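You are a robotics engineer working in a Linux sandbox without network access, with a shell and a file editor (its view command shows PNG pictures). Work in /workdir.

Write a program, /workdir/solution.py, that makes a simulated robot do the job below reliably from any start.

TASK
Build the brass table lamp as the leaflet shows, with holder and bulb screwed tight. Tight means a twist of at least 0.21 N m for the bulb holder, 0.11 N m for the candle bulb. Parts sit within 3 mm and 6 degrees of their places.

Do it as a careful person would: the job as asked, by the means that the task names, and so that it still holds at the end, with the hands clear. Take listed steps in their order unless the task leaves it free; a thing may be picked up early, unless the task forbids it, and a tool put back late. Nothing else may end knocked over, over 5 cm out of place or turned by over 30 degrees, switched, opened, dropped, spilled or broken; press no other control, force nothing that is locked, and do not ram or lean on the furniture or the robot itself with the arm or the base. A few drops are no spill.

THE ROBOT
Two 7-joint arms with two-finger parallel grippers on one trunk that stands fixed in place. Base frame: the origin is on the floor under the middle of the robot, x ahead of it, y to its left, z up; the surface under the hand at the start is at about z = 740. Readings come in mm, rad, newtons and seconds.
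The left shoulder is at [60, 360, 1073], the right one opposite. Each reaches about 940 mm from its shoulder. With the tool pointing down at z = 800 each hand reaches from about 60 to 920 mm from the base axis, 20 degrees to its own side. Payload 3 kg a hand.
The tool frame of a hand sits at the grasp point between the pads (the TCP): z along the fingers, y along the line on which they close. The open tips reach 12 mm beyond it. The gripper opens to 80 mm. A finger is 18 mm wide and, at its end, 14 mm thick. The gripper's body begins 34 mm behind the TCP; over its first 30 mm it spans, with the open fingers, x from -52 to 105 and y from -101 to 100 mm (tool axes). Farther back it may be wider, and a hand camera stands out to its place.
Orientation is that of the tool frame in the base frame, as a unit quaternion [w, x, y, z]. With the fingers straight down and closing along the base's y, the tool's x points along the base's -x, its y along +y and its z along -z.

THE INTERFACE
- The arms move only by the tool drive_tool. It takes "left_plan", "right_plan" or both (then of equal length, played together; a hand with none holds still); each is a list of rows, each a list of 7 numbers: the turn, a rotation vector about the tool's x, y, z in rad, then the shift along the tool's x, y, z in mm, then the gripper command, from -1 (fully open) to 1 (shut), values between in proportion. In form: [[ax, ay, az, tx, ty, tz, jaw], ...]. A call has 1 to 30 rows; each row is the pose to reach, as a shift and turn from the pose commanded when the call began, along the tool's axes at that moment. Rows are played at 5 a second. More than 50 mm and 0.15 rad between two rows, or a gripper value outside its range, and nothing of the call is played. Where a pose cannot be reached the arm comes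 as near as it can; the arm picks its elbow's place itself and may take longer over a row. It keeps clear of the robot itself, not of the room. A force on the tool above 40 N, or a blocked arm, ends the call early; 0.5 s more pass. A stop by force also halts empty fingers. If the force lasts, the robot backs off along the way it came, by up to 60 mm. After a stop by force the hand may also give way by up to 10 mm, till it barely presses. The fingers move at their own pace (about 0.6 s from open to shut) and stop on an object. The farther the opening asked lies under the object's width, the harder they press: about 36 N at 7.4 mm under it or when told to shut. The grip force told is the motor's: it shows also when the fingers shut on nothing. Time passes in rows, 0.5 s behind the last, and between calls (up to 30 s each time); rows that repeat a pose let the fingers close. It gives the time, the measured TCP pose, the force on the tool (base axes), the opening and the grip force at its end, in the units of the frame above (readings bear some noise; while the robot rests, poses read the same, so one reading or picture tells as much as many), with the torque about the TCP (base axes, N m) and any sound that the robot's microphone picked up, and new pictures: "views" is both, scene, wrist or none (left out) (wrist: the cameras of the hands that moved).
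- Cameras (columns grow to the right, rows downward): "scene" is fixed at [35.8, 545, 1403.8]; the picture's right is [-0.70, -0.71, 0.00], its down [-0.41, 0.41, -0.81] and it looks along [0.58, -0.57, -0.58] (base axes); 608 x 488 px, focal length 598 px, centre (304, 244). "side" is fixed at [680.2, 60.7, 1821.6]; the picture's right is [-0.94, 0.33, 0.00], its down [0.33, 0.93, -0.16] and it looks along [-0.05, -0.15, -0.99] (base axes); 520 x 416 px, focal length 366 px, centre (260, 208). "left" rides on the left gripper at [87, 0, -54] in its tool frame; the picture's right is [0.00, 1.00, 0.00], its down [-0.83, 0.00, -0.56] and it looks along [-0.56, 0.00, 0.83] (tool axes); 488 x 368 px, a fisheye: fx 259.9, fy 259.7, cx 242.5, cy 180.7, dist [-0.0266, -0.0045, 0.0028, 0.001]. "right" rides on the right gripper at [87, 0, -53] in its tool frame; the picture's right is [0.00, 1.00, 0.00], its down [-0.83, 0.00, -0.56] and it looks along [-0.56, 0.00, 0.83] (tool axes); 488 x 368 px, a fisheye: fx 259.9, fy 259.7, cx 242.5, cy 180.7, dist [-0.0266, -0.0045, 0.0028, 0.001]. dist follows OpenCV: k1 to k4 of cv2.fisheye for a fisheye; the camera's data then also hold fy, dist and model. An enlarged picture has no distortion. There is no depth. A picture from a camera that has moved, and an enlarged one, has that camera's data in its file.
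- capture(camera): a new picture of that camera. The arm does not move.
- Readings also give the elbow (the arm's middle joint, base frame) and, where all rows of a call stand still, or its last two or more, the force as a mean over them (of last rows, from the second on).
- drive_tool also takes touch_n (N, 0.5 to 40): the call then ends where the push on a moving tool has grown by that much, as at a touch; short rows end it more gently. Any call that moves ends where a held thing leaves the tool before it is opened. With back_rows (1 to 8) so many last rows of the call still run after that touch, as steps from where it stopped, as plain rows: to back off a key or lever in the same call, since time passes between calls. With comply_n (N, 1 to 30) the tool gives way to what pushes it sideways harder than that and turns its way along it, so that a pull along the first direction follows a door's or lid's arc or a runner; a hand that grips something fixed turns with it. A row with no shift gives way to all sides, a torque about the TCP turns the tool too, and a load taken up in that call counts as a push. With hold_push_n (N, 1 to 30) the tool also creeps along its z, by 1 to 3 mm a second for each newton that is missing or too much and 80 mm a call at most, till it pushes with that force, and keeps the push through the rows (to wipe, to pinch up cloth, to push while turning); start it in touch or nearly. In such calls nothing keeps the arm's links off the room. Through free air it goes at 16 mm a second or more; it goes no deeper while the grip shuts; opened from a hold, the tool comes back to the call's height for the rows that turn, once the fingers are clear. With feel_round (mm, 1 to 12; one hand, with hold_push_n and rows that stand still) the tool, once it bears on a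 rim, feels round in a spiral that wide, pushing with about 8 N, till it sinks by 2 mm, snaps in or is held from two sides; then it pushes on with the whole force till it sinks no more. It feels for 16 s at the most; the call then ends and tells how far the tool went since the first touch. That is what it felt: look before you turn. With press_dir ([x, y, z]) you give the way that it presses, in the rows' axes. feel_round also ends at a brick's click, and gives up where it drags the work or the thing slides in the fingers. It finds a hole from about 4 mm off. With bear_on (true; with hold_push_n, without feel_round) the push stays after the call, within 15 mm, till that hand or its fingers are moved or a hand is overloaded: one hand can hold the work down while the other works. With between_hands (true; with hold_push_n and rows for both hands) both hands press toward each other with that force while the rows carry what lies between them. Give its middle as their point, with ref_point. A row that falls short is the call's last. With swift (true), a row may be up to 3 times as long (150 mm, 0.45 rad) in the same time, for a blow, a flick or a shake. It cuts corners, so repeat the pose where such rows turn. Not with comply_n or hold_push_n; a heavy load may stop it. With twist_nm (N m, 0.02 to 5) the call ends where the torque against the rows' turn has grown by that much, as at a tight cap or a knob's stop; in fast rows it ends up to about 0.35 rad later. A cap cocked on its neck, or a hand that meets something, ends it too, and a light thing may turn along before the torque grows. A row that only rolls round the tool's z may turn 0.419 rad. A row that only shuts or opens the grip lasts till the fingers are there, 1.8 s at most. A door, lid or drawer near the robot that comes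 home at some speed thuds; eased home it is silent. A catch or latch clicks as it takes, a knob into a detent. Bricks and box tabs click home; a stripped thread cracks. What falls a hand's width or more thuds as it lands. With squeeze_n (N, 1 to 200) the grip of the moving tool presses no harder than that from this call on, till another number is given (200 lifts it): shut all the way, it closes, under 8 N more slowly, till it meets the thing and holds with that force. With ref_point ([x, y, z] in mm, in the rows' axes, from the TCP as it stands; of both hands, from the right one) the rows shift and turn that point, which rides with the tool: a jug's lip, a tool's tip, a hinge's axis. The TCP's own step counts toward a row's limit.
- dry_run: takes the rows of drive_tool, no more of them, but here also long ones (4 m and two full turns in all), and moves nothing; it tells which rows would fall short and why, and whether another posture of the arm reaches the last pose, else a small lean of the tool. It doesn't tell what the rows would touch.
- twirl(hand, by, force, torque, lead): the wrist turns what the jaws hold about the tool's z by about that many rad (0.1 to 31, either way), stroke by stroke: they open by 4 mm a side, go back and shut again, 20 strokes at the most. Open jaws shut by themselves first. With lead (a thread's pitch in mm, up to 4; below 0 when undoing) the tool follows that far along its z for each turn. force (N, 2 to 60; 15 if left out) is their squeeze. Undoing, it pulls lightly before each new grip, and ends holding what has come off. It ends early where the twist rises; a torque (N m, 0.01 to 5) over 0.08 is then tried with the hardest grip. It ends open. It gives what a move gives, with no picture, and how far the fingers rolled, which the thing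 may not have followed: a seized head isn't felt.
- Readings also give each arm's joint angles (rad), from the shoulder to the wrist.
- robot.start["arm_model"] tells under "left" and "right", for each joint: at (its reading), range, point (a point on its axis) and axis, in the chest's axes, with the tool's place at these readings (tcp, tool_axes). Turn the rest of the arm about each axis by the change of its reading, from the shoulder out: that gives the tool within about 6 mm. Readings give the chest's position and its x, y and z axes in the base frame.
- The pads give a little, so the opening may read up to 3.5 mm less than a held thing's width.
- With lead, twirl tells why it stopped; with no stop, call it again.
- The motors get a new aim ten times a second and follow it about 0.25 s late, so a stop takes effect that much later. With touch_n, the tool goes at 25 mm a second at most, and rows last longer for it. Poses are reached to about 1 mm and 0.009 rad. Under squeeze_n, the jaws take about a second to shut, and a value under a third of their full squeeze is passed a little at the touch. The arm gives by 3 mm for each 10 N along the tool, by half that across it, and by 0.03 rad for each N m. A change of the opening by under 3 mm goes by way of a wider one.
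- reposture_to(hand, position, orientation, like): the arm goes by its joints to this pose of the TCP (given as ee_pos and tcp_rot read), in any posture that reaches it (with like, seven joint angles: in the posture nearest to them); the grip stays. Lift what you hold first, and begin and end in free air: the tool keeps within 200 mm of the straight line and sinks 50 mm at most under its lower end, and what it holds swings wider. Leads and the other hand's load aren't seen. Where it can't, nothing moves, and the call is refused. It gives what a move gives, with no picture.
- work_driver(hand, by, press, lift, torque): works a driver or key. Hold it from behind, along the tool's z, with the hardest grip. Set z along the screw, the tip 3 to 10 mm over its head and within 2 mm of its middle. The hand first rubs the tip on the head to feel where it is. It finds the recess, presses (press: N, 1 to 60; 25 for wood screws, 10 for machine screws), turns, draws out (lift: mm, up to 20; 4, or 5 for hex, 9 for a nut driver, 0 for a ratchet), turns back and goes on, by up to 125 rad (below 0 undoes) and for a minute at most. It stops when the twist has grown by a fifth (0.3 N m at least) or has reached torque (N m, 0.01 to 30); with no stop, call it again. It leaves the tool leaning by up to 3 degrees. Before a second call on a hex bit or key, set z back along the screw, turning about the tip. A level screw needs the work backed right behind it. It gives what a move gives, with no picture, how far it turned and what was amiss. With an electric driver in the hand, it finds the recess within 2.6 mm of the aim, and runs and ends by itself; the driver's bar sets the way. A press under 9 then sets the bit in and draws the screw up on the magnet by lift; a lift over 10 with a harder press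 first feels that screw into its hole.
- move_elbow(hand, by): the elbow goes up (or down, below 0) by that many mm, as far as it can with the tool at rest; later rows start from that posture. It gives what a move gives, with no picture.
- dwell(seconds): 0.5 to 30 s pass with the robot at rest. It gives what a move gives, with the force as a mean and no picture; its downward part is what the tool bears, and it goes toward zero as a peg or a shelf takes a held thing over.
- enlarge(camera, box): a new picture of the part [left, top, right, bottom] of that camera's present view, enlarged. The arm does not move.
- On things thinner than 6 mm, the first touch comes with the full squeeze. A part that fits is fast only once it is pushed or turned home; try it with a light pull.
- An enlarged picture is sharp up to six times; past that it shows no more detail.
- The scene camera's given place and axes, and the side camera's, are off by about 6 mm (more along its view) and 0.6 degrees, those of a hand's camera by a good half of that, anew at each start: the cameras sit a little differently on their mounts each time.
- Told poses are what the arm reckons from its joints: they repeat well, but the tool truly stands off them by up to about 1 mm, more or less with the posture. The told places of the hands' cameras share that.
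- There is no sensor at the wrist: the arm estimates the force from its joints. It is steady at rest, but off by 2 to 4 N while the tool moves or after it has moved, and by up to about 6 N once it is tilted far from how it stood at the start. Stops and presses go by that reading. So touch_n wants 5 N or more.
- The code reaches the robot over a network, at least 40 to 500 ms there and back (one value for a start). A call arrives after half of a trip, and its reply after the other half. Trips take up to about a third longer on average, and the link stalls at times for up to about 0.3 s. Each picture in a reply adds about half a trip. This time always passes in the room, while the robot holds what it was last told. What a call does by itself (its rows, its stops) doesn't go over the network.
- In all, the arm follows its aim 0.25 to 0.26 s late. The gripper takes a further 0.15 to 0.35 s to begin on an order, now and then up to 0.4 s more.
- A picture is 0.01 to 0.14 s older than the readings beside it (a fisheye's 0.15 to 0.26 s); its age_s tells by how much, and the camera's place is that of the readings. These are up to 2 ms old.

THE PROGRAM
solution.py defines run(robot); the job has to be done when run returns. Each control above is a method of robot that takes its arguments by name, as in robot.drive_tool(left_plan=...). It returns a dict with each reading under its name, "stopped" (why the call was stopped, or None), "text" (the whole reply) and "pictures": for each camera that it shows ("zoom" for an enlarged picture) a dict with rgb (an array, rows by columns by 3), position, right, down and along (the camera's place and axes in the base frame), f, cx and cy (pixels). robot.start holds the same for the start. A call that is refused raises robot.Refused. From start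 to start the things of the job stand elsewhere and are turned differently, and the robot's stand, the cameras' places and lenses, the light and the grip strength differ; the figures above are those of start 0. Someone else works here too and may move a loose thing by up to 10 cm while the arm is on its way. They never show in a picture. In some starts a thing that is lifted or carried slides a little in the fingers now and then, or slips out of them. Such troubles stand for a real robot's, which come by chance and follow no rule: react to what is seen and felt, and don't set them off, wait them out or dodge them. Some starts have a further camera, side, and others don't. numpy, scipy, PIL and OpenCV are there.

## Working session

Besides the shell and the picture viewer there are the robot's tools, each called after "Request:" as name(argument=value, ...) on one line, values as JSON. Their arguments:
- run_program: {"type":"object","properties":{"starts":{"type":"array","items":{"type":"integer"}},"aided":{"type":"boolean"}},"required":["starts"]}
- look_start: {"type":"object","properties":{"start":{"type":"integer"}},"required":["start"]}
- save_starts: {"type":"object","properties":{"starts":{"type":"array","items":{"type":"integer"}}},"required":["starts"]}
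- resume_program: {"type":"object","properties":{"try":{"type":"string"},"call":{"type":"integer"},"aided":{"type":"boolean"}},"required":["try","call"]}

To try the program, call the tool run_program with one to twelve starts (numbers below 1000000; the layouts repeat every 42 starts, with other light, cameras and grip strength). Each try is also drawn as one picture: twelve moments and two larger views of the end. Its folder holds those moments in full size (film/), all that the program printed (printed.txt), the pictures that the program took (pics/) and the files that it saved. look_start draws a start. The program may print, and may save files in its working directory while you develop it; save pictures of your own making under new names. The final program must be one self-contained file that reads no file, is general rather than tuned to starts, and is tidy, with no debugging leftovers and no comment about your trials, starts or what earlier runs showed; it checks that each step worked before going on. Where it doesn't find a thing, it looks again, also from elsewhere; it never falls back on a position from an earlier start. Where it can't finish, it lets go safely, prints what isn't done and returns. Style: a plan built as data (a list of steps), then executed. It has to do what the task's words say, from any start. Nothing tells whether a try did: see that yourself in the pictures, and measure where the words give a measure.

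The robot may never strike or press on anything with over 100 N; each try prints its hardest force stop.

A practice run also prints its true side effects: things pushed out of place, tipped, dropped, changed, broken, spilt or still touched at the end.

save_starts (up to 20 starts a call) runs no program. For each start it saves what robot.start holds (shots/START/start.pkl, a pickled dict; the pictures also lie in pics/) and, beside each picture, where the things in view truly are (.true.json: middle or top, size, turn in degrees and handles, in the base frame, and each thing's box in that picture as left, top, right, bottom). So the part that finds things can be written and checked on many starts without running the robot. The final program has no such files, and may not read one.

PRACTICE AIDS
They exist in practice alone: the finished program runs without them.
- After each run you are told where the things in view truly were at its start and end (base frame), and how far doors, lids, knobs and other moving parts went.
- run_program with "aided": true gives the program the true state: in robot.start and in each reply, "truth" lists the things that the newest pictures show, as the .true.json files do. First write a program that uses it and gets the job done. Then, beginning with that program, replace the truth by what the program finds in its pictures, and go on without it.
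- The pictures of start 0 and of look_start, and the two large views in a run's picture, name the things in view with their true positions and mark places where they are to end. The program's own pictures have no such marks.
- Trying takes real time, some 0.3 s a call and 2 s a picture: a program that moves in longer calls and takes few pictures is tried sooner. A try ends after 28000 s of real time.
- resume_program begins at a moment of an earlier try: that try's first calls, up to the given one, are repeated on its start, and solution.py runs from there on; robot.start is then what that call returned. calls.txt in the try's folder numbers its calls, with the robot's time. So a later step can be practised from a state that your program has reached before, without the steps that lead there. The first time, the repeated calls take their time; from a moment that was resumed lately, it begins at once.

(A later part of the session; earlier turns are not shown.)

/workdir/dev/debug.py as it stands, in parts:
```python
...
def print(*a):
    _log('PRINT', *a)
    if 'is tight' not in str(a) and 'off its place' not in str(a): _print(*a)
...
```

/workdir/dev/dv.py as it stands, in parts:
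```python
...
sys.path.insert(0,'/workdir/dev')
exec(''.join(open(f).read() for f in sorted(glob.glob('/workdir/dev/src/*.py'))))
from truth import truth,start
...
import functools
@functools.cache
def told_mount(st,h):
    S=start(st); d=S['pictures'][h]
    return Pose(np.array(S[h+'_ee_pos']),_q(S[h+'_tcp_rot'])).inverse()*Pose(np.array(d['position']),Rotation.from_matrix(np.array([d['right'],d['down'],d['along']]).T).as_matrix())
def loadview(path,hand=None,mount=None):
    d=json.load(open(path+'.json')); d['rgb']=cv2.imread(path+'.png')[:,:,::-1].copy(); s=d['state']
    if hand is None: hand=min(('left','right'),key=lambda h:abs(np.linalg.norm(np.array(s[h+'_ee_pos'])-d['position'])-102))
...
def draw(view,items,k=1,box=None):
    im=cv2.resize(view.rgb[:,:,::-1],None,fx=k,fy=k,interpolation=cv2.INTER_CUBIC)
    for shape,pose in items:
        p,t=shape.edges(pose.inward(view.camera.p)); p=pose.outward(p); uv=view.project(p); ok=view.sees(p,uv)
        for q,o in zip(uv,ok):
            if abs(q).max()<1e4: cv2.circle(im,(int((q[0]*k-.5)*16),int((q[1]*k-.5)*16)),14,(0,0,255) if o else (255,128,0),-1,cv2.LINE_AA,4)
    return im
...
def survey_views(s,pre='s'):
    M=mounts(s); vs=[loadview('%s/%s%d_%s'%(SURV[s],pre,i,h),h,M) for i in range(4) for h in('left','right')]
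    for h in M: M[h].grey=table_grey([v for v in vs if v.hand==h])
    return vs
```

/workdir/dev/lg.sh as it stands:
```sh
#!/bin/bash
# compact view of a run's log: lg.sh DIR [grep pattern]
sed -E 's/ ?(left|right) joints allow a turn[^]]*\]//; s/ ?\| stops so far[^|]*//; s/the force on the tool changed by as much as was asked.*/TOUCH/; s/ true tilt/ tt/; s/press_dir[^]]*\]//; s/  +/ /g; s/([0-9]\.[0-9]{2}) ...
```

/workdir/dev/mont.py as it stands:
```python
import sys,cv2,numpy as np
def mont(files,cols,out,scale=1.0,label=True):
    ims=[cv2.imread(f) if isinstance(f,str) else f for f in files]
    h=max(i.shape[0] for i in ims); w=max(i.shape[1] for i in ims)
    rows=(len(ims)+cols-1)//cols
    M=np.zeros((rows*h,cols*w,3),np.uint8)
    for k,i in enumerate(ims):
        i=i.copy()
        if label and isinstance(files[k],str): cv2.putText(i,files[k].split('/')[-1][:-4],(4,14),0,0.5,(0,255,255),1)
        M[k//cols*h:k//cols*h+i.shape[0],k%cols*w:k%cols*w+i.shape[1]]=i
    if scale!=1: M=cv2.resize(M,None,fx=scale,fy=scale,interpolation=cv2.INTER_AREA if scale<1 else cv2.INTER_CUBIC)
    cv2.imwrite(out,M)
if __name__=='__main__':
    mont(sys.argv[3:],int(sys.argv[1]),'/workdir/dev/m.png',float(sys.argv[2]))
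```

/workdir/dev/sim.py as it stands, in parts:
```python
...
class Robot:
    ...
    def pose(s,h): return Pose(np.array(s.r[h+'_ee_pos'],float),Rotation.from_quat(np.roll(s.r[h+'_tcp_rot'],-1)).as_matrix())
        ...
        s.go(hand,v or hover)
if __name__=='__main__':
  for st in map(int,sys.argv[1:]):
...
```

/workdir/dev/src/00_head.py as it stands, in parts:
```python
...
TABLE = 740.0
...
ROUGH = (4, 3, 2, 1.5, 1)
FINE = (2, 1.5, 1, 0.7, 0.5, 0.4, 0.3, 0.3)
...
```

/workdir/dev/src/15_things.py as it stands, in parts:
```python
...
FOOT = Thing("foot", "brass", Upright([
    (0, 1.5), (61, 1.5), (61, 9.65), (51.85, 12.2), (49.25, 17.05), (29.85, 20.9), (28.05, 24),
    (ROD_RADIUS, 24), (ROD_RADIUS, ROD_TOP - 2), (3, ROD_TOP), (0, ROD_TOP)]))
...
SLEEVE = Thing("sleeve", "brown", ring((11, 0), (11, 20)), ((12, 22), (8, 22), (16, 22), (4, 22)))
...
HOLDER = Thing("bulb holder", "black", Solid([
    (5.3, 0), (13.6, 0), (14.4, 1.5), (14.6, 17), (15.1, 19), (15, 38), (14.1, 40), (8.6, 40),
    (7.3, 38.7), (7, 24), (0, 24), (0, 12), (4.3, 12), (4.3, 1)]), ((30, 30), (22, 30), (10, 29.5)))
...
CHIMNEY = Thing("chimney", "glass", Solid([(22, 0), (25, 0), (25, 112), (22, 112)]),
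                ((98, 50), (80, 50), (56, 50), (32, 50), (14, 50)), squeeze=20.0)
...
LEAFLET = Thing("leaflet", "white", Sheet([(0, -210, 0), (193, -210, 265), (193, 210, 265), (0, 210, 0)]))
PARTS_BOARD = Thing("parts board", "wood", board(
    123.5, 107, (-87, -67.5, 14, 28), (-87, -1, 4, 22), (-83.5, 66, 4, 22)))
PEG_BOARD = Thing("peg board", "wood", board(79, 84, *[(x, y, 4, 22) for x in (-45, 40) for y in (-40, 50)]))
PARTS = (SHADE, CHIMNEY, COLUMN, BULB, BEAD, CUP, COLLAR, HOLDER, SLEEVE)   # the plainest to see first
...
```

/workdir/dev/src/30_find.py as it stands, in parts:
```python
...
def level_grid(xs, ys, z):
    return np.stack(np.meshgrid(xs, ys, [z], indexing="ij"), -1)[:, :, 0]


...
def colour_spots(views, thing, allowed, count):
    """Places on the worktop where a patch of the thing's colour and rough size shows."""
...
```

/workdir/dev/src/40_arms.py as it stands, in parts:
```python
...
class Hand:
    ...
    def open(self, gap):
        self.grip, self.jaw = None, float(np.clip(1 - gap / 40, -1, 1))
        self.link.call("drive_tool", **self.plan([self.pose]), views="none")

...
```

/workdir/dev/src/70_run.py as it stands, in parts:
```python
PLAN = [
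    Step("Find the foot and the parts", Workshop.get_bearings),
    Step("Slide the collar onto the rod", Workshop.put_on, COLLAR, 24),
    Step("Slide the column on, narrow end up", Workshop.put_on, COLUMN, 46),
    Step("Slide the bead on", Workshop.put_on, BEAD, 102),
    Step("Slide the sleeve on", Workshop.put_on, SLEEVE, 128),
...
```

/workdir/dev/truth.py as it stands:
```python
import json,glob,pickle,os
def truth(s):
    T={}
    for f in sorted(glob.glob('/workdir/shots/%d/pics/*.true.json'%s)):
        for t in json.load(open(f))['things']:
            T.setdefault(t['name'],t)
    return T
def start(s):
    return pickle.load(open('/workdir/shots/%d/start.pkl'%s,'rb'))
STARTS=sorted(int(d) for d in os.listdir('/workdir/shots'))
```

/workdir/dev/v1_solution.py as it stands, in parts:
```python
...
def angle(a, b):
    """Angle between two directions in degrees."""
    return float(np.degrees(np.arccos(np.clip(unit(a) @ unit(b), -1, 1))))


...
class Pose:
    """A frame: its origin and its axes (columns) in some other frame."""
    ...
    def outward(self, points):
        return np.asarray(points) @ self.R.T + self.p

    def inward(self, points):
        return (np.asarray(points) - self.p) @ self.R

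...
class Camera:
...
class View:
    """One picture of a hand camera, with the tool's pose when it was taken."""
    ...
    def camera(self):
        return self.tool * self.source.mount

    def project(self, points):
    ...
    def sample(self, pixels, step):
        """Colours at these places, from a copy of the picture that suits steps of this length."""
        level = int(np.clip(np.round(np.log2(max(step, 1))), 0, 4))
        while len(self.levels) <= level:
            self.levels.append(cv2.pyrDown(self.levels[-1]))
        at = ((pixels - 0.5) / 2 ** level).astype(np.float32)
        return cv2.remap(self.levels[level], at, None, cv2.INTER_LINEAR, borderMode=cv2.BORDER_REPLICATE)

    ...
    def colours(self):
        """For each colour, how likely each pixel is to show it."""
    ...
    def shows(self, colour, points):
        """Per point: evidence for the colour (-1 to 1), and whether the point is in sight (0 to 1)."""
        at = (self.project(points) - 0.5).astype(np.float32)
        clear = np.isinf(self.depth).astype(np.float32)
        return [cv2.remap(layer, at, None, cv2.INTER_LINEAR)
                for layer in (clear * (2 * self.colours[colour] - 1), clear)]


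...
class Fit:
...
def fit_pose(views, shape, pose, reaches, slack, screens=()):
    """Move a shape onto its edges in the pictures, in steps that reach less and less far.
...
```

```bash
cd /workdir/dev; ls ../runs/019_start9/pics | sed -n '1,4p;20,23p'; cat > cs.py <<'E'
# load the cases of a debug run
from dv import *
ALL={t.name:t for t in (FOOT,LEAFLET,PARTS_BOARD,PEG_BOARD)+PARTS}
def unpack(x,d):
    k,v=x
    if k=='View':
        f=glob.glob('%s/pics/%03d_*.png'%(d,v['n'])); assert len(f)==1,(f,v['n'])
        pic=dict(v['pic'],rgb=cv2.imread(f[0])[:,:,::-1].copy())
        w=View(pic,Camera(Pose(*v['mount']),v['grey']),Pose(*v['tool']),v['gap']); w.hand=v['hand']; w.n=v['n']; w.file=f[0]; return w
    if k=='Pose': return Pose(*v)
    if k=='Fit': return Fit(Pose(*v[:2]),v[2])
    if k=='Thing': return ALL[v]
    if k=='Shape': return ALL[v].shape
    if k=='List': return [unpack(y,d) for y in v]
    return v
def cases(run,st,kind=None,thing=None,ctx=None):
    d='/workdir/runs/%03d_start%d'%(run,st)
    for c in pickle.load(open(d+'/cases.pkl','rb')):
        if kind and c['kind']!=kind or thing and c['thing']!=thing or ctx and ctx not in c['ctx']: continue
        c['a']=unpack(c['args'],d); c['r']=unpack(c['result'],d); c['st']=st; yield c
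def show(items,cols=4,size=300,name='m.png'):
    """items: (view, shape, pose, text)"""
    ims=[]
    for v,sh,p,t in items:
        im=draw(v,[(sh,p)] if p is not None else []); im=cv2.resize(im,(size,size*im.shape[0]//im.shape[1]),interpolation=cv2.INTER_AREA)
        im=cv2.copyMakeBorder(im,0,size-im.shape[0],0,0,cv2.BORDER_CONSTANT); cv2.putText(im,str(t),(3,14),0,.45,(0,255,255),1); ims.append(im)
    while len(ims)%cols: ims.append(np.zeros_like(ims[0]))
    cv2.imwrite('/workdir/dev/'+name,np.vstack([np.hstack(ims[i:i+cols]) for i in range(0,len(ims),cols)]))
R19=(0,2,3,4,5,9,16,18,22,25,32,36)
E
cat > t22.py <<'E'
from cs import *
# per-view free fits of things with known truth -> residual mount + focal scale
for st in R19:
  obs={'left':[],'right':[]}
  for c in cases(19,st):
    if c['kind'] not in('fit_mounted','identify') and not (c['kind']=='fit_pose' and c['thing']=='foot' and ('measure_foot' in c['ctx'] or 'inspect' in c['ctx'] )): continue
    t=c['truth']
    if not t or t['tilt']>0 or c['r'].score<.4 or c['thing'] not in('foot','column','chimney','shade','cup','bulb holder'): continue
    sh=ALL[c['thing']].shape; scr=c['a'][-1] if isinstance(c['a'][-1],list) else []
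    for v in c['a'][0]:
        f=fit_pose([v],sh,c['r'].pose,ROUGH+FINE,lambda p:(np.diag([0,0,0,3000,3000,0.]),np.diag([0,0,0,3000,3000,0.])@np.r_[0,0,0,np.cross(p.axis,Z)]),scr)
        if f.score>.4: obs[v.hand].append((v.camera.inward(f.pose.outward(sh.middle)),v.camera.inward(np.array(t['centre'])-(.5*Z if c['thing']=='foot' else 0)),c['thing'])); M=v.source.mount
  for h,o in obs.items():
    if len(o)<6: continue
    a=np.array([x[0] for x in o]); b=np.array([x[1] for x in o]); e=a-b
    ft=np.array([x[2]=='foot' for x in o])
    k=np.polyfit(b[ft,2],e[ft,2],1) if ft.sum()>3 else [0,0]
    print(st,h,len(o),'mean',e.mean(0).round(1),'sd',e.std(0).round(1),'foot depth slope %.3f range %.0f-%.0f'%(k[0],b[ft,2].min(),b[ft,2].max()), {n:e[[x[2]==n for x in o],2].mean().round(1).item() for n in sorted({x[2] for x in o})})
E
export OMP_NUM_THREADS=1; time python3 t22.py
```

```text
000_left.json
000_left.png
000_right.json
000_right.png
018_right.png
020_right.json
020_right.png
023_right.jsonTraceback (most recent call last):
  File "/workdir/dev/t22.py", line 5, in <module>
    for c in cases(19,st):
             ~~~~~^^^^^^^
  File "/workdir/dev/cs.py", line 20, in cases
    c['a']=unpack(c['args'],d); c['r']=unpack(c['result'],d); c['st']=st; yield c
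           ~~~~~~^^^^^^^^^^^^^
  File "/workdir/dev/cs.py", line 14, in unpack
    if k=='List': return [unpack(y,d) for y in v]
                          ~~~~~~^^^^^
  File "/workdir/dev/cs.py", line 14, in unpack
    if k=='List': return [unpack(y,d) for y in v]
                          ~~~~~~^^^^^
  File "/workdir/dev/cs.py", line 7, in unpack
    f=glob.glob('%s/pics/%03d_*.png'%(d,v['n'])); assert len(f)==1,(f,v['n'])
                                                         ^^^^^^^^^
AssertionError: ([], 3)

real	0m0.705s
user	0m0.488s
sys	0m0.120s
```

```bash
cd /workdir; ls runs/019_start9/pics | wc -l; ls runs/019_start9/pics | grep png | tr '\n' ' ' | cut -c1-900; echo; grep -cE "capture|enlarge" runs/019_start9/calls.txt; sed -n 1,8p runs/019_start9/calls.txt; ls runs/019_start9; for s in 0 2 5 36; do ls runs/019_start$s/pics | grep -c png; done; du -sh runs/019_start9
```

```text
472
000_left.png 000_right.png 000_scene.png 000_side.png 004_left.png 006_left.png 009_left.png 011_left.png 015_right.png 018_right.png 020_right.png 023_right.png 027_zoom.png 030_zoom.png 034_zoom.png 037_zoom.png 041_zoom.png 048_zoom.png 051_zoom.png 055_zoom.png 058_zoom.png 062_zoom.png 066_left.png 069_left.png 071_left.png 074_left.png 078_right.png 080_right.png 083_right.png 085_right.png 089_zoom.png 090_right.png 094_zoom.png 095_right.png 098_zoom.png 099_right.png 104_zoom.png 118_zoom.png 121_zoom.png 133_zoom.png 137_zoom.png 142_zoom.png 143_left.png 146_zoom.png 147_left.png 150_zoom.png 151_left.png 156_zoom.png 166_zoom.png 168_zoom.png 177_zoom.png 181_zoom.png 184_left.png 186_left.png 189_left.png 191_left.png 194_right.png 196_right.png 199_right.png 201_right.png 205_zoom.png 206_left.png 210_zoom.png 211_left.png 214_zoom.png 215_left.png 218_zoom.png 219_left.png

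232
1 2.4 s drive_tool
2 5.1 s drive_tool
3 5.3 s capture
4 8.3 s drive_tool
5 8.6 s capture
6 11.1 s drive_tool
7 11.3 s capture
8 14.4 s drive_tool
calls.txt
cases.pkl
film
film.png
log.txt
pics
printed.txt
solution.py
161
391
347
296
71M	runs/019_start9
```

```bash
cd /workdir/dev; grep -c dry_run ../runs/019_start9/calls.txt; tail -1 ../runs/019_start9/calls.txt; tail -1 ../runs/019_start9/log.txt; python3 - <<'E'
s=open('cs.py').read()
s=s.replace("""f=glob.glob('%s/pics/%03d_*.png'%(d,v['n'])); assert len(f)==1,(f,v['n'])""","f=[picmap(d)[v['n']]]")
s=s.replace("def unpack(","""@functools.cache
def picmap(d):
    ns=[int(l.split()[0]) for l in open(d+'/calls.txt') if l.split()[-1] in('capture','enlarge')]
    fs=sorted((f for f in glob.glob(d+'/pics/*.png') if '/000_' not in f),key=lambda f:int(os.path.basename(f).split('_')[0]))
    assert len(ns)==len(fs),(len(ns),len(fs)); return dict(zip(ns,fs))
def unpack(""",1)
open('cs.py','w').write(s)
E
export OMP_NUM_THREADS=1; time python3 t22.py
```

```text
113
737 1368.9 s drive_tool
 737 1368.9 end cpu 116
0 left 14 mean [0.4 0.2 0. ] sd [0.3 0.5 0.4] foot depth slope 0.002 range 186-227 {'column': 0.1, 'foot': -0.0}
0 right 33 mean [-0.5  0.   0. ] sd [0.4 0.5 0.7] foot depth slope -0.003 range 192-336 {'bulb holder': -0.9, 'chimney': 0.9, 'cup': 0.1, 'foot': 0.1, 'shade': -0.3}
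2 left 32 mean [-0.6 -0.3 -0.4] sd [0.4 0.5 1.1] foot depth slope -0.000 range 186-331 {'bulb holder': -1.9, 'chimney': 0.6, 'column': -0.3, 'cup': 0.8, 'foot': -0.4}
2 right 14 mean [0.2 0.2 0.1] sd [0.5 0.3 0.7] foot depth slope -0.007 range 172-377 {'cup': 0.6, 'foot': -0.0, 'shade': 0.0}
3 left 9 mean [ 0.1 -0.1 -0.2] sd [0.2 0.3 0.2] foot depth slope -0.001 range 177-227 {'column': -0.2, 'foot': -0.2}
3 right 41 mean [-0.  -0.3  0.2] sd [0.4 0.4 0.8] foot depth slope -0.002 range 187-377 {'bulb holder': -0.9, 'chimney': 1.2, 'column': 0.5, 'cup': 0.4, 'foot': 0.1, 'shade': -0.1}
4 left 18 mean [-0.5  0.4  0.2] sd [0.5 0.5 0.5] foot depth slope -0.007 range 184-244 {'column': 0.6, 'cup': -0.2, 'foot': 0.2}
4 right 27 mean [-0.  -0.3 -0.2] sd [0.4 0.4 0.9] foot depth slope -0.001 range 203-333 {'bulb holder': -1.4, 'chimney': 0.8, 'cup': -0.2, 'foot': -0.2, 'shade': -0.3}
5 left 21 mean [-0.1 -0.3 -0.2] sd [0.3 0.3 0.4] foot depth slope -0.000 range 163-245 {'column': -0.1, 'cup': -0.0, 'foot': -0.3}
9 left 11 mean [ 0.2 -0.4  0.2] sd [0.2 0.2 0.8] foot depth slope 0.020 range 198-228 {'column': 0.3, 'foot': -0.0}
9 right 60 mean [ 0.2 -1.2  0.9] sd [0.9 0.7 1.1] foot depth slope 0.000 range 182-331 {'bulb holder': 1.5, 'chimney': 1.1, 'cup': 0.5, 'foot': 0.7, 'shade': -0.0}
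16 left 49 mean [-0.  -0.3 -0.2] sd [0.3 0.3 0.4] foot depth slope 0.002 range 186-260 {'bulb holder': -0.4, 'column': -0.0, 'foot': -0.2}
16 right 7 mean [0.  0.  0.3] sd [0.4 0.3 0.3] foot depth slope 0.000 range 190-244 {'cup': 0.2, 'foot': 0.5}
18 left 17 mean [-0.1 -0.3 -0.1] sd [0.2 0.3 0.3] foot depth slope -0.004 range 190-237 {'column': -0.2, 'cup': 0.1, 'foot': -0.1}
18 right 18 mean [ 0.3 -0.2 -0.3] sd [0.4 0.4 0.8] foot depth slope 0.003 range 185-286 {'bulb holder': -1.2, 'cup': 0.2, 'foot': -0.0}
22 left 52 mean [ 0.2 -0.3  0. ] sd [0.4 0.4 0.5] foot depth slope -0.001 range 186-335 {'bulb holder': -0.2, 'column': 0.0, 'foot': 0.2}
22 right 7 mean [ 0.   0.6 -0.5] sd [0.6 0.5 0.2] foot depth slope 0.000 range 195-244 {'cup': -0.4, 'foot': -0.7}
25 left 52 mean [-0.1  0.2 -0.4] sd [0.4 0.4 0.5] foot depth slope 0.004 range 184-324 {'bulb holder': -0.6, 'chimney': 0.2, 'column': -0.3, 'cup': -0.6, 'foot': -0.5}
25 right 25 mean [ 0.  -0.2 -0.2] sd [0.3 0.4 0.7] foot depth slope -0.001 range 186-377 {'bulb holder': -1.1, 'cup': 0.2, 'foot': 0.1, 'shade': -0.6}
32 left 11 mean [-0.   0.3  0.5] sd [0.7 0.7 0.3] foot depth slope -0.005 range 193-237 {'column': 0.6, 'foot': 0.5}
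32 right 47 mean [-0.2 -0.1 -0.4] sd [0.4 0.5 0.9] foot depth slope -0.002 range 186-376 {'bulb holder': -1.5, 'chimney': 0.8, 'cup': 0.0, 'foot': -0.3, 'shade': -0.4}
36 left 9 mean [-0.1 -0.3 -0.4] sd [0.4 0.2 0.4] foot depth slope 0.001 range 174-237 {'foot': -0.4}
36 right 32 mean [ 0.1 -0.3 -0.5] sd [0.6 0.4 0.8] foot depth slope 0.004 range 190-286 {'bulb holder': -1.3, 'column': -0.4, 'cup': 0.2, 'foot': -0.2}
real	2m6.017s
user	2m1.430s
sys	0m4.242s
```

```bash
cd /workdir; dev/lg.sh runs/019_start5 'holder' 150 | head -14; echo; dev/lg.sh runs/019_start9 'sleeve' 150 | head -16; echo; dev/lg.sh runs/019_start36 'chimney|column' 150 | head -34
```

```text
 69 107.4 sightings 0.5s score 0.33 bulb holder at [ 502. -572.4 760.1] tilt 90.3 | err [-173. -431.4 -9.9] tt 0
 273 424.0 do Screw the bulb holder tight
 273 424.0 confirm bulb holder 
 286 440.4 identify 4.2s score 0.06 bulb holder at [ 531.3 -609.5 748.4] tilt 90.9 | err [-143.7 -468.5 -21.6] tt 0
 303 472.5 sightings 0.5s score 0.31 bulb holder at [ 500.8 -566.8 765. ] tilt 0.0 | err [-174.2 -425.8 -5. ] tt 0
 303 472.5 confirm bulb holder 
 316 489.7 identify 4.2s score 0.16 bulb holder at [ 519.3 -595.2 764.3] tilt 106.3 | err [-155.7 -454.2 -5.7] tt 0
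 316 489.7 confirm bulb holder 
 328 505.3 identify 3.8s score 0.18 bulb holder at [ 651.7 -587.9 764.6] tilt 98.0 | err [ -23.3 -446.9 -5.4] tt 0
 328 505.3 confirm bulb holder 
 340 519.8 identify 4.4s score 0.19 bulb holder at [ 681.2 -586.3 754.5] tilt 98.9 | err [ 6.2 -445.3 -15.5] tt 0
 340 519.8 confirm bulb holder 
 352 535.4 identify 3.8s score 0.21 bulb holder at [ 753.9 -585.3 751.4] tilt 90.9 | err [ 78.9 -444.3 -18.6] tt 0
 352 535.4 sightings 0.5s score 0.31 bulb holder at [ 500.8 -566.8 765. ] tilt 0.0 | err [-174.2 -425.8 -5. ] tt 0

 68 113.5 sightings 0.4s score 0.53 sleeve at [688.6 58.6 756. ] tilt 90.0 | err [-4.4 0.6 6. ] tt 90
 227 382.6 do Slide the sleeve on
 227 382.6 confirm sleeve 
 239 396.1 identify 4.3s score 0.68 sleeve at [693.6 58.9 749.4] tilt 89.9 | err [ 0.6 0.9 -0.6] tt 90
 239 396.1 grasp sleeve 
 243 414.2 fit_pose 0.1s score 0.62 sleeve at [693.6 59. 749.4] tilt 89.9 | err [ 0.6 1. -0.6] tt 90
 252 429.3 fit_held 0.2s score 0.69 sleeve at [380.7 -0.2 776.4] tilt 90.9 | err [ 0.7 0.8 -0.6] tt 90
 256 436.0 confirm sleeve 
 269 454.5 identify 2.8s score 0.35 sleeve at [379.6 -2.7 747.7] tilt 96.2 | err [ 0.6 -1.7 -2.3] tt 90
 287 491.3 sightings 0.4s score 0.53 sleeve at [376.6 -2.6 755. ] tilt 0.0 | err [-2.4 -1.6 5. ] tt 90
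 287 491.3 confirm sleeve 
 300 510.3 identify 3.0s score 0.34 sleeve at [377.8 -3.2 749.5] tilt 0.0 | err [-1.2 -2.2 -0.5] tt 90
 300 510.3 confirm sleeve 
 312 528.9 identify 2.9s score 0.04 sleeve at [ 728.2 -455.7 763.1] tilt 94.0 | err [ 349.2 -454.7 13.1] tt 90
 312 528.9 confirm sleeve 
 324 544.9 identify 2.9s score 0.07 sleeve at [ 606.4 -465.9 747.1] tilt 69.7 | err [ 227.4 -464.9 -2.9] tt 90

 68 111.8 sightings 0.6s score 0.35 chimney at [265.5 309.2 770. ] tilt 90.0 | err [-582.5 400.2 6. ] tt 90
 68 111.8 sightings 0.9s score 0.76 column at [661. -75.4 773. ] tilt 0.0 | err [-1. 0.6 5. ] tt 0
 110 188.8 do Slide the column on, narrow end up
 110 188.8 confirm column 
 123 207.7 identify 4.3s score 0.83 column at [662. -75.8 768.2] tilt 0.0 | err [-0. 0.2 0.2] tt 0
 123 207.7 grasp column 
 127 219.3 fit_pose 0.1s score 0.01 column at [661.6 -75.3 768.2] tilt 0.0 | err [54.6 32.7 0.2] tt 0
 127 219.3 PRINT Slide the column on, narrow end up: the column is not where it was.
 128 221.8 confirm column 
 140 236.1 identify 4.6s score 0.00 column at [ 648.3 -100.9 768.7] tilt 88.1 | err [41.3 7.1 0.7] tt 0
 157 269.0 sightings 0.8s score 0.72 column at [ 607. -108.2 773. ] tilt 0.0 | err [ 0. -0.2 5. ] tt 0
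 157 269.0 confirm column 
 170 287.9 identify 3.8s score 0.82 column at [ 606.8 -108.8 768. ] tilt 0.0 | err [-0.2 -0.8 -0. ] tt 0
 170 287.9 grasp column 
 174 297.5 fit_pose 0.1s score 0.82 column at [ 606.8 -108.6 768. ] tilt 0.0 | err [-0.2 -0.6 -0. ] tt 0
 189 316.7 fit_held 0.2s score 0.86 column at [513.2 -35.6 948.3] tilt 0.2 | err [0.2 0.4 0.3] tt 0
 195 328.9 inspect Slide the column on, narrow end up
 201 336.9 fit_mounted 0.1s score 0.73 column at [512.2 -36.4 814.2] tilt 0.2 | err [ 0.2 -0.4 0.2] tt 0
 215 357.1 match_outline 0.0s score 0.02 chimney at [261.9 312.8 770. ] tilt 90.0 | err [-586.1 403.8 6. ] tt 90
 215 357.1 sightings 0.5s score 0.36 chimney at [291.5 433.7 801. ] tilt 0.0 | err [-556.5 524.7 37. ] tt 90
 504 969.9 do Stand the chimney in the cup
 504 969.9 confirm chimney 
 518 990.0 identify 1.9s score 0.09 chimney at [263.9 412.4 824.7] tilt 11.5 | err [-584.1 503.4 60.7] tt 90
 535 1021.9 sightings 0.6s score 0.36 chimney at [ 265.1 -466.1 770. ] tilt 90.0 | err [-582.9 -375.1 6. ] tt 90
 535 1021.9 confirm chimney 
 539 1028.7 identify 0.7s score 0.38 chimney at [ 260.9 -431. 808. ] tilt 13.7 | err [-587.1 -340. 44. ] tt 90
 539 1028.7 grasp chimney 
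 546 1042.2 fit_pose 0.1s score 0.03 chimney at [ 265.6 -431.7 808. ] tilt 13.7 | err [-582.4 -340.7 44. ] tt 90
 546 1042.2 PRINT Stand the chimney in the cup: the chimney is not where it was.
 547 1044.1 confirm chimney 
 553 1053.1 identify 0.8s score 0.20 chimney at [ 263.5 -407. 805.8] tilt 13.7 | err [-584.5 -316. 41.8] tt 90
 571 1085.3 sightings 0.5s score 0.31 chimney at [ 266.9 -484. 770. ] tilt 90.0 | err [-581.1 -393. 6. ] tt 90
 571 1085.3 confirm chimney 
 576 1094.8 identify 0.8s score 0.28 chimney at [ 257.8 -455.8 793.8] tilt 8.8 | err [-590.2 -364.8 29.8] tt 90
```

```bash
cd /workdir/dev; export OMP_NUM_THREADS=1; cat > t23.py <<'E'
from cs import *
def top(vs,z=765,col=None):
    g=level_grid(np.arange(1050,180,-2.),np.arange(640,-640,-2.),z); acc=0; w=1e-3
    for v in vs:
        at=(v.project(g)-.5).astype(np.float32); c=cv2.remap(np.isinf(v.depth).astype(np.float32),at,None,1)
        c=c*(((g-v.camera.p)@v.camera.axis)>0)/(1+(np.linalg.norm((g-v.camera.p)[...,:2],axis=-1)/200)**8)
        im=cv2.remap(v.levels[0][:,:,::-1].copy() if col is None else np.repeat(v.colours[col][...,None]*255,3,-1),at,None,1); acc=acc+im*c[...,None]; w=w+c
    return (acc/w[...,None]).clip(0,255).astype(np.uint8)
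if __name__=='__main__':
  rows=[]
  for st,th in((5,HOLDER),(36,CHIMNEY)):
    c=next(cases(19,st,'sightings',th.name)); vs=c['a'][0]
    rows.append(np.hstack([top(vs),top(vs,col=th.colour)]))
    print(colour_spots(vs,th,lambda p:np.ones(p.shape[:-1],bool),10),c['truth']['centre'])
  cv2.imwrite('m.png',np.vstack(rows))
E
python3 t23.py | sed 's/array//g'
```

```text
[([ 502., -564.,  760.]), ([ 630., -564.,  760.]), ([ 678., -564.,  760.]), ([ 786., -564.,  760.]), ([ 738., -560.,  760.]), ([ 990., -580.,  760.]), ([ 710., -560.,  760.]), ([ 810., -572.,  760.]), ([ 654., -556.,  760.]), ([ 578., -564.,  760.])] [675.0, -141.0, 770.0]
[([ 858., -112.,  775.]), ([862., -56., 775.]), ([ 822., -112.,  775.]), ([826., -56., 775.]), ([258., -52., 775.]), ([ 274., -480.,  775.]), ([242., 444., 775.]), ([ 854., -148.,  775.]), ([278., 336., 775.]), ([ 278., -444.,  775.])] [848.0, -91.0, 764.0]
```

View /workdir/dev/m.png

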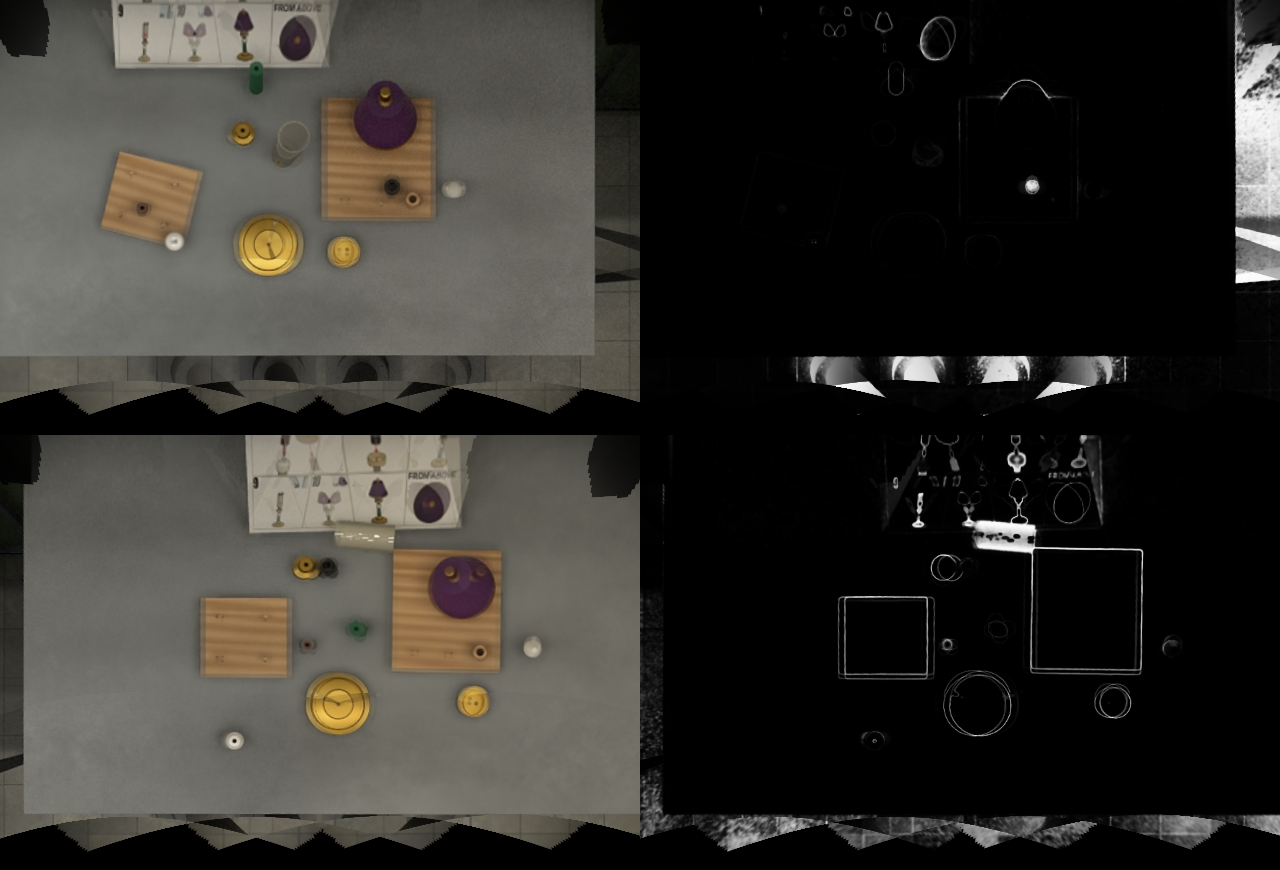

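```bash
cd /workdir/dev; export OMP_NUM_THREADS=1; for s in 0 2 3 4 5 9 16 18 22 25 32 36; do echo -n "$s "; ./lg.sh ../runs/019_start$s 'fit_pose.*(leaflet|board)' | sed -n 2,4p | sed -E 's/.*score ([0-9.]+) ([a-z ]+) at \[([^]]*)\] tilt 0.0( \| err (\[[^]]*\]))?.*/\2 \1 \5;/' | tr '\n' ' '; echo; done; cat > t24.py <<'E'
from cs import *
def bounds(views):
    xs,ys=np.arange(150,1000,4.),np.arange(-800,801,4.)
    grid=level_grid(xs,ys,TABLE); acc=0; w=1e-3
    for v in views:
        ev,s=v.shows('grey',grid); s=s*(((grid-v.camera.p)@v.camera.axis)>0)
        at=v.project(grid); im=np.log(v.sample(at,1)+4)-np.log(v.source.grey+4); s=cv2.erode(s,np.ones((5,5)))>.99
        acc=acc+np.dstack([np.linalg.norm(cv2.Sobel(im,-1,0,1),axis=-1),np.linalg.norm(cv2.Sobel(im,-1,1,0),axis=-1)])*s[...,None]; w=w+s
    g=acc/(w[...,None]+1)
    px=np.median(g[:,abs(ys)<450,0],1); py=np.median(g[(xs>400)&(xs<900),:,1],0)
    def pk(p,t,m):
        p=p*m; i=p.argmax(); q=p.copy(); q[max(i-5,0):i+6]=0; return '%d (%.2f/%.2f)'%(t[i],p[i],q.max())
    return pk(px,xs,xs<450),pk(py,ys,ys<-400),pk(py,ys,ys>400)
for st in R19:
    c=next(cases(19,st,'sightings','shade')); print(st,bounds(c['a'][0]))
for st in (13,15,20,26,31,37,41): print(st,bounds(survey_views(st)))
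E
python3 t24.py
```

```text
0 leaflet 0.68 [ 0. 2.3 -0.5]; parts board 0.61 [ 0.4 1.7 -4. ]; peg board 0.84 [-2. -0.2 -1. ]; 
2 leaflet 0.72 [ 1.9 0.1 -0.5]; parts board 0.78 [-0.2 0.2 -4. ]; peg board 0.93 [-0.4 -1.3 -1. ]; 
3 leaflet 0.70 [ 3. -0.9 -0.5]; parts board 0.64 [-0.9 1. -4. ]; peg board 0.91 [ 0.4 -0.7 -1. ]; 
4 leaflet 0.67 [ 1.2 -0.5 -0.5]; parts board 0.74 [-1.2 -0.2 -4. ]; peg board 0.91 [ 0.4 -1.2 -1. ]; 
5 leaflet 0.64 [ 1.8 1.5 -0.5]; parts board 0.75 [-1.2 -0.4 -4. ]; peg board 0.82 [-1.1 -1.5 -1. ]; 
9 leaflet 0.62 [ 0.5 1.1 -0.5]; parts board 0.70 [-0.7 1.5 -4. ]; peg board 0.83 [-2.5 -0.5 -1. ]; 
16 leaflet 0.67 [ 1.8 -0.3 -0.5]; parts board 0.74 [-0.2 1. -4. ]; peg board 0.79 [-0.7 -1.2 -1. ]; 
18 leaflet 0.65 [ 1.7 -1.4 -0.5]; parts board 0.76 [-1.1 1.5 -4. ]; peg board 0.87 [ 0.1 -0.6 -1. ]; 
22 leaflet 0.68 [ 1.9 -0.4 -0.5]; parts board 0.74 [-0.8 1.8 -4. ]; peg board 0.88 [-1.1 0.2 -1. ]; 
25 leaflet 0.67 [ 0.1 -0.3 -0.5]; parts board 0.72 [-2. 0.5 -4. ]; peg board 0.89 [-2.7 -0.9 -1. ]; 
32 leaflet 0.67 [ 1.9 -0.2 -0.5]; parts board 0.48 [-68.5 431. -4. ]; peg board 0.91 [-0.1 -1. -1. ]; 
36 leaflet 0.08 [-38.4 81.1 -0.5]; parts board 0.82 [-1.4 0.6 -4. ]; peg board 0.93 [-1.3 -0.5 -1. ]; 
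0 ('422 (0.06/0.06)', '-660 (3.87/0.15)', '660 (4.47/0.23)')
2 ('434 (0.08/0.06)', '-656 (4.83/0.19)', '660 (5.54/0.30)')
3 ('282 (1.93/0.07)', '-760 (3.85/0.39)', '560 (5.69/2.59)')
4 ('418 (0.12/0.11)', '-660 (4.87/0.27)', '656 (5.15/0.35)')
5 ('330 (2.30/0.35)', '-560 (5.37/3.17)', '760 (4.93/0.10)')
9 ('338 (0.09/0.08)', '-760 (3.04/0.19)', '560 (4.21/1.91)')
16 ('406 (0.21/0.10)', '-608 (4.87/2.37)', '712 (4.54/0.22)')
18 ('446 (0.09/0.09)', '-708 (3.31/0.21)', '608 (4.33/2.19)')
22 ('410 (0.07/0.06)', '-608 (4.25/2.06)', '708 (5.37/0.28)')
25 ('414 (0.09/0.09)', '-656 (4.42/0.19)', '660 (4.82/0.36)')
32 ('438 (0.10/0.09)', '-708 (4.72/0.20)', '608 (5.44/2.23)')
36 ('282 (1.02/0.12)', '-708 (4.40/0.19)', '608 (5.84/2.72)')
13 ('378 (0.12/0.11)', '-608 (2.59/1.51)', '712 (5.23/0.33)')
15 ('410 (0.14/0.09)', '-596 (2.08/1.77)', '708 (4.30/0.29)')
20 ('422 (0.08/0.08)', '-608 (2.54/1.90)', '708 (5.38/0.39)')
26 ('374 (0.07/0.06)', '-708 (4.75/0.18)', '608 (4.80/2.16)')
31 ('398 (0.06/0.06)', '-756 (3.67/0.28)', '560 (4.76/2.15)')
37 ('286 (0.91/0.06)', '-716 (3.89/0.58)', '612 (4.06/1.94)')
41 ('330 (0.95/0.14)', '-564 (3.94/2.64)', '764 (3.89/0.14)')
```

```bash
cd /workdir; sed -n '/do Slide the sleeve/,/do Slide the cup/p' runs/019_start9/log.txt | grep -E "pick|dry|put_down|held|identify" | sed -E 's/  +/ /g; s/(left|right) hand would fall short//' | cut -c1-175 | awk '!/dry/ || c++<4' | head -24; echo;  sed -n '/do Screw the bulb holder/,/do Screw the bulb tight/p' runs/019_start2/log.txt | grep -E "pick|dry|put_down|held|identify" | sed -E 's/  +/ /g; s/(left|right) hand would fall short//' | cut -c1-175 | awk '!/dry/ || c++<5' | head -30
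```

```text
 239 396.1 identify 4.3s score 0.68 sleeve at [693.6 58.9 749.4] tilt 89.9 | err [ 0.6 0.9 -0.6] true tilt 90
 239 396.1 pick none 4.4s
 239 396.1 pick none 4.6s
 240 396.1 pick 0.3s left [695.6 58.6 758.4] yaw -11 lean 0 held [2. 0. 9.] [-57.3 0. ] open 36 gaps [4. 6.4 7.1]
 248 422.6 put_down left
 252 429.3 fit_held 0.2s score 0.69 sleeve at [380.7 -0.2 776.4] tilt 90.9 | err [ 0.7 0.8 -0.6] true tilt 90
 252 429.3 held [1.8 0.2 8.8] axis deg [-57.3 -0. ] gap 19.6 j [-67. -46. 122. 133. 68. 41. -87.]
 269 454.5 identify 2.8s score 0.35 sleeve at [379.6 -2.7 747.7] tilt 96.2 | err [ 0.6 -1.7 -2.3] true tilt 90
 300 510.3 identify 3.0s score 0.34 sleeve at [377.8 -3.2 749.5] tilt 0.0 | err [-1.2 -2.2 -0.5] true tilt 90
 312 528.9 identify 2.9s score 0.04 sleeve at [ 728.2 -455.7 763.1] tilt 94.0 | err [ 349.2 -454.7 13.1] true tilt 90
 324 544.9 identify 2.9s score 0.07 sleeve at [ 606.4 -465.9 747.1] tilt 69.7 | err [ 227.4 -464.9 -2.9] true tilt 90
 356 600.5 identify 2.4s score 0.74 sleeve at [379.3 -2.8 749.2] tilt 90.3 | err [ 0.3 -1.8 -0.8] true tilt 90
 357 600.5 pick 1.8s right [379.3 -7.9 757.6] yaw 90 lean 20 held [-1.9 0. 9.7] [53.8 0. ] open 36 gaps [ 3.1 7.1 14.4]
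 376 636.2 fit_held 0.2s score 0.77 sleeve at [609.2 -82.7 930.8] tilt 1.5 | err [ 0.2 -2.7 -1.2] true tilt 1
 376 636.2 held [-2. -0.3 9.6] axis deg [53.3 -0.8] gap 19.6 j [-88. -84. 102. 85. 13. 85. -80.]

 291 458.3 identify 6.4s score 0.60 bulb holder at [767.9 -81.7 754.8] tilt 90.1 | err [-0.1 0.3 -0.2] true tilt 90
 291 458.3 pick none 1.9s
 291 458.3 pick none 1.5s
 292 458.3 pick 0.7s right [767.9 -81.7 760.4] yaw 59 lean 20 held [1.9 0. 5.3] [-53.8 0. ] open 44 gaps [ 5.9 7. 11.5]
 301 485.1 put_down right
 305 493.1 fit_held 0.3s score 0.66 bulb holder at [541.4 -31. 780.3] tilt 91.4 | err [ 1.4 -1. 0.3] true tilt 91
 305 493.1 held [3.2 0.2 4.1] axis deg [-53.5 -0.4] gap 29.3 j [-114. -43. 142. 111. 58. 55. -144.]
 321 511.5 identify 6.1s score 0.63 bulb holder at [535.7 -32.4 754.7] tilt 90.5 | err [-0.3 0.6 -0.3] true tilt 90
 321 511.5 pick none 3.6s
 321 511.5 pick none 3.6s
 322 511.5 pick 0.1s right [528.6 -25.4 757.6] yaw 135 lean 1 held [10. 0. 3.] [-57.3 0. ] open 44 gaps [ 5.5 7. 20. ]
 332 541.7 put_down right
 336 548.5 fit_held 0.3s score 0.64 bulb holder at [339.6 -11. 780.4] tilt 91.0 | err [-1.4 0. 0.4] true tilt 90
 336 548.5 held [10.8 0.1 2.5] axis deg [-57.3 0.1] gap 29.0 j [-62. -44. 122. 138. 69. 39. -40.]
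 352 565.9 identify 4.0s score 0.61 bulb holder at [344.4 -13.1 754.6] tilt 90.7 | err [-0.6 0.9 -0.4] true tilt 90
 352 565.9 pick none 3.4s
 352 565.9 pick none 4.9s
 353 565.9 pick 0.2s right [351.5 -6. 757.5] yaw 45 lean 1 held [10. 0. 3.] [-57.3 0. ] open 44 gaps [ 5.4 7. 20. ]
 365 598.0 put_down right
 368 599.8 fit_held 0.2s score 0.63 bulb holder at [339.9 -10.5 780.5] tilt 90.7 | err [-1.1 -0.5 0.5] true tilt 90
 368 599.8 held [10.3 0.1 3.2] axis deg [-57.3 -0.1] gap 29.0 j [-63. -42. 123. 138. 67. 37. -39.]
 384 617.2 identify 3.7s score 0.61 bulb holder at [340.7 -9.8 754.7] tilt 90.6 | err [-0.3 0.2 -0.3] true tilt 90
 384 617.2 pick none 3.3s
 384 617.2 pick none 6.0s
 385 617.2 pick 0.2s right [347.8 -2.7 757.6] yaw 45 lean 1 held [10. 0. 3.] [-57.3 0. ] open 44 gaps [ 5.5 7. 20. ]
 398 651.0 put_down right
 401 652.8 fit_held 0.3s score 0.64 bulb holder at [340. -9.5 781.1] tilt 90.7 | err [-1. -0.5 0.1] true tilt 90
 401 652.8 held [9.9 0.2 2.3] axis deg [-57.3 -0.3] gap 29.0 j [-65. -41. 124. 138. 66. 36. -39.]
 418 672.1 identify 4.1s score 0.62 bulb holder at [340.1 -9.7 754.9] tilt 90.6 | err [ 0.1 0.3 -0.1] true tilt 90
 418 672.1 pick none 3.3s
```

```bash
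cd /workdir/dev; export OMP_NUM_THREADS=1; python3 - <<'E'
from cs import *
items=[]
for c in list(cases(19,9,'identify','sleeve'))[:3]:
    items+=[(v,SLEEVE.shape,c['r'].pose,'%d %.2f'%(v.n,c['r'].score)) for v in c['a'][0]]
c=list(cases(19,18,'fit_pose','foot','measure_foot'))
for k in c[-8:-5]: items+=[(v,FOOT.shape,k['r'].pose,'%d %.2f'%(v.n,k['r'].score)) for v in k['a'][0]]
show(items,6,220)
E
```

```text
(no output)
```

View /workdir/dev/m.png

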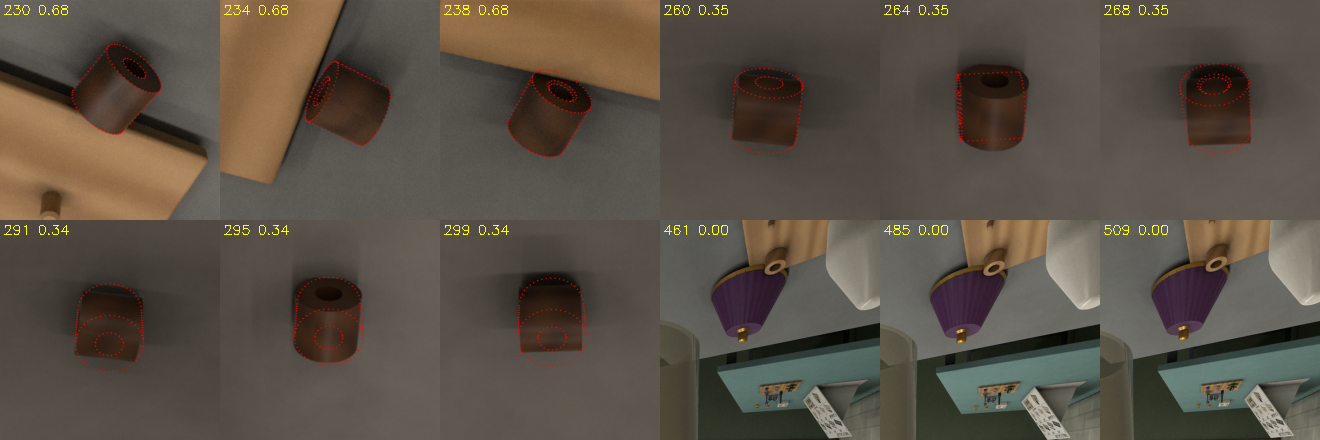

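```bash
cd /workdir
for s in 0 2 3 4 5 9 16 18 22 25 32 36; do echo -n "$s: "; awk '/ do /{p=$5" "$6} /hold_push_n/{printf "%s; ", p}' runs/019_start$s/log.txt; echo; done; cd dev; export OMP_NUM_THREADS=1; python3 - <<'E'
from cs import *
E={}
for st in R19:
    d='/workdir/runs/019_start%d'%st
    for c in pickle.load(open(d+'/cases.pkl','rb')):
        if c['kind']=='fit_held' and c['truth']:
            th=ALL[c['thing']]; r=unpack(c['result'],d); ex=unpack(c['args'][1][2],d); tool=unpack(c['args'][1][3],d); t=np.array(c['truth']['centre'])
            if angle(tool.axis,-Z)<5: E.setdefault(th.name,[]).append(np.r_[(r.pose.outward(th.shape.middle)-t)@tool.R,(ex.outward(th.shape.middle)-t)@tool.R,r.score,angle(r.pose.axis,Z),c['truth']['tilt']])
for n,e in E.items():
    e=np.array(e); e=e[np.abs(e[:,:6]).max(1)<15]; print('%-12s'%n,len(e),'fit',e[:,:3].mean(0).round(1),e[:,:3].std(0).round(1),'expected',e[:,3:6].mean(0).round(1),e[:,3:6].std(0).round(1),'score>%.2f'%e[:,6].min(),'max dev',np.abs(e[:,3:6]).max().round(1))
E
cd ..; for s in 22 25; do grep -B3 -A7 "left the tool" runs/019_start$s/log.txt | sed -E 's/  +/ /g' | grep -E "left the|identify|fit_m|held|sightings" | cut -c1-135; done
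```

```text
0: the bead; the bulb; 
2: the column; 
3: the bulb; 
4: the bead; the sleeve; the bulb; 
5: the cup; 
9: 
16: the bulb; 
18: the bead; the bulb; 
22: the bead; 
25: the bead; 
32: 
36: the bead; the cup; 
collar       7 fit [ 0.1 -0.2  0.4] [0.5 0.3 0.3] expected [-0.1 -0.1  0.2] [0.5 0.3 0.9] score>0.68 max dev 1.4
column       8 fit [-0.2  0.1  0.2] [0.6 0.6 0.4] expected [-0.3  0.1  0.3] [0.6 0.6 0.6] score>0.77 max dev 1.6
bead         11 fit [ 1.  -0.1  0. ] [0.6 0.5 0.4] expected [ 0.  -0.1  0.7] [0.4 0.4 0.7] score>0.49 max dev 2.7
sleeve       11 fit [ 0.  -0.   0.5] [0.7 0.4 0.4] expected [0.1 0.  0.8] [0.8 0.4 0.7] score>0.69 max dev 1.7
bulb holder  38 fit [0.8 0.3 0.2] [0.4 0.5 0.5] expected [0.3 0.3 0.5] [0.5 0.4 0.7] score>0.62 max dev 2.5
bulb         9 fit [ 0.1 -0.3  0.9] [0.4 0.4 0.7] expected [ 0.3 -0.2  0.4] [0.3 0.3 0.8] score>0.43 max dev 1.6
chimney      7 fit [-0.4 -0.2  0.6] [0.2 0.4 0.4] expected [-0.2 -0.2  1. ] [0.4 0.3 0.4] score>0.58 max dev 1.8
shade        7 fit [0.2 0.1 0.4] [0.2 0.3 0.4] expected [ 0.3  0.1 -1.1] [0.6 0.3 1.5] score>0.51 max dev 3.9
cup          11 fit [-0.4  0.   0.6] [0.6 0.4 0.9] expected [-0.2  0.   0.8] [0.7 0.4 0.9] score>0.47 max dev 2.0
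 96 166.0 drive_tool {} [661.7, 57.3, 950.8] F [0.0, -0.8, 0.0] gap 0.0 heard: thud | stopped in row 5 (left hand): the held thing left
 103 175.0 fit_mounted 0.1s score 0.54 collar at [662.6 57.5 774.7] tilt 0.6 | err [ 0.6 0.5 -0.3] true tilt 0
 95 152.3 drive_tool {} [526.4, 19.3, 947.9] F [2.3, -0.1, -3.1] gap 0.0 heard: thud | stopped in row 12 (left hand): the held thing le
 102 161.0 fit_mounted 2.2s score 0.33 collar at [530.5 11.7 885.1] tilt 59.8 | err [ 89.5 12.7 134.1] true tilt 0
 111 176.0 fit_mounted 5.7s score 0.24 collar at [549.9 14.4 890.2] tilt 16.9 | err [108.9 15.4 139.2] true tilt 0
 262 433.8 drive_tool {} [493.2, 277.6, 781.0] F [1.3, 0.8, -1.7] gap 0.0 stopped in row 5 (left hand): the held thing left the tool; t
 280 462.5 sightings 0.7s score 0.73 bead at [495.4 278.6 758. ] tilt 0.0 | err [-1.6 -0.4 5. ] true tilt 0
 293 479.4 identify 2.6s score 0.64 bead at [496.1 278.7 753.4] tilt 0.0 | err [-0.9 -0.3 0.4] true tilt 0
```

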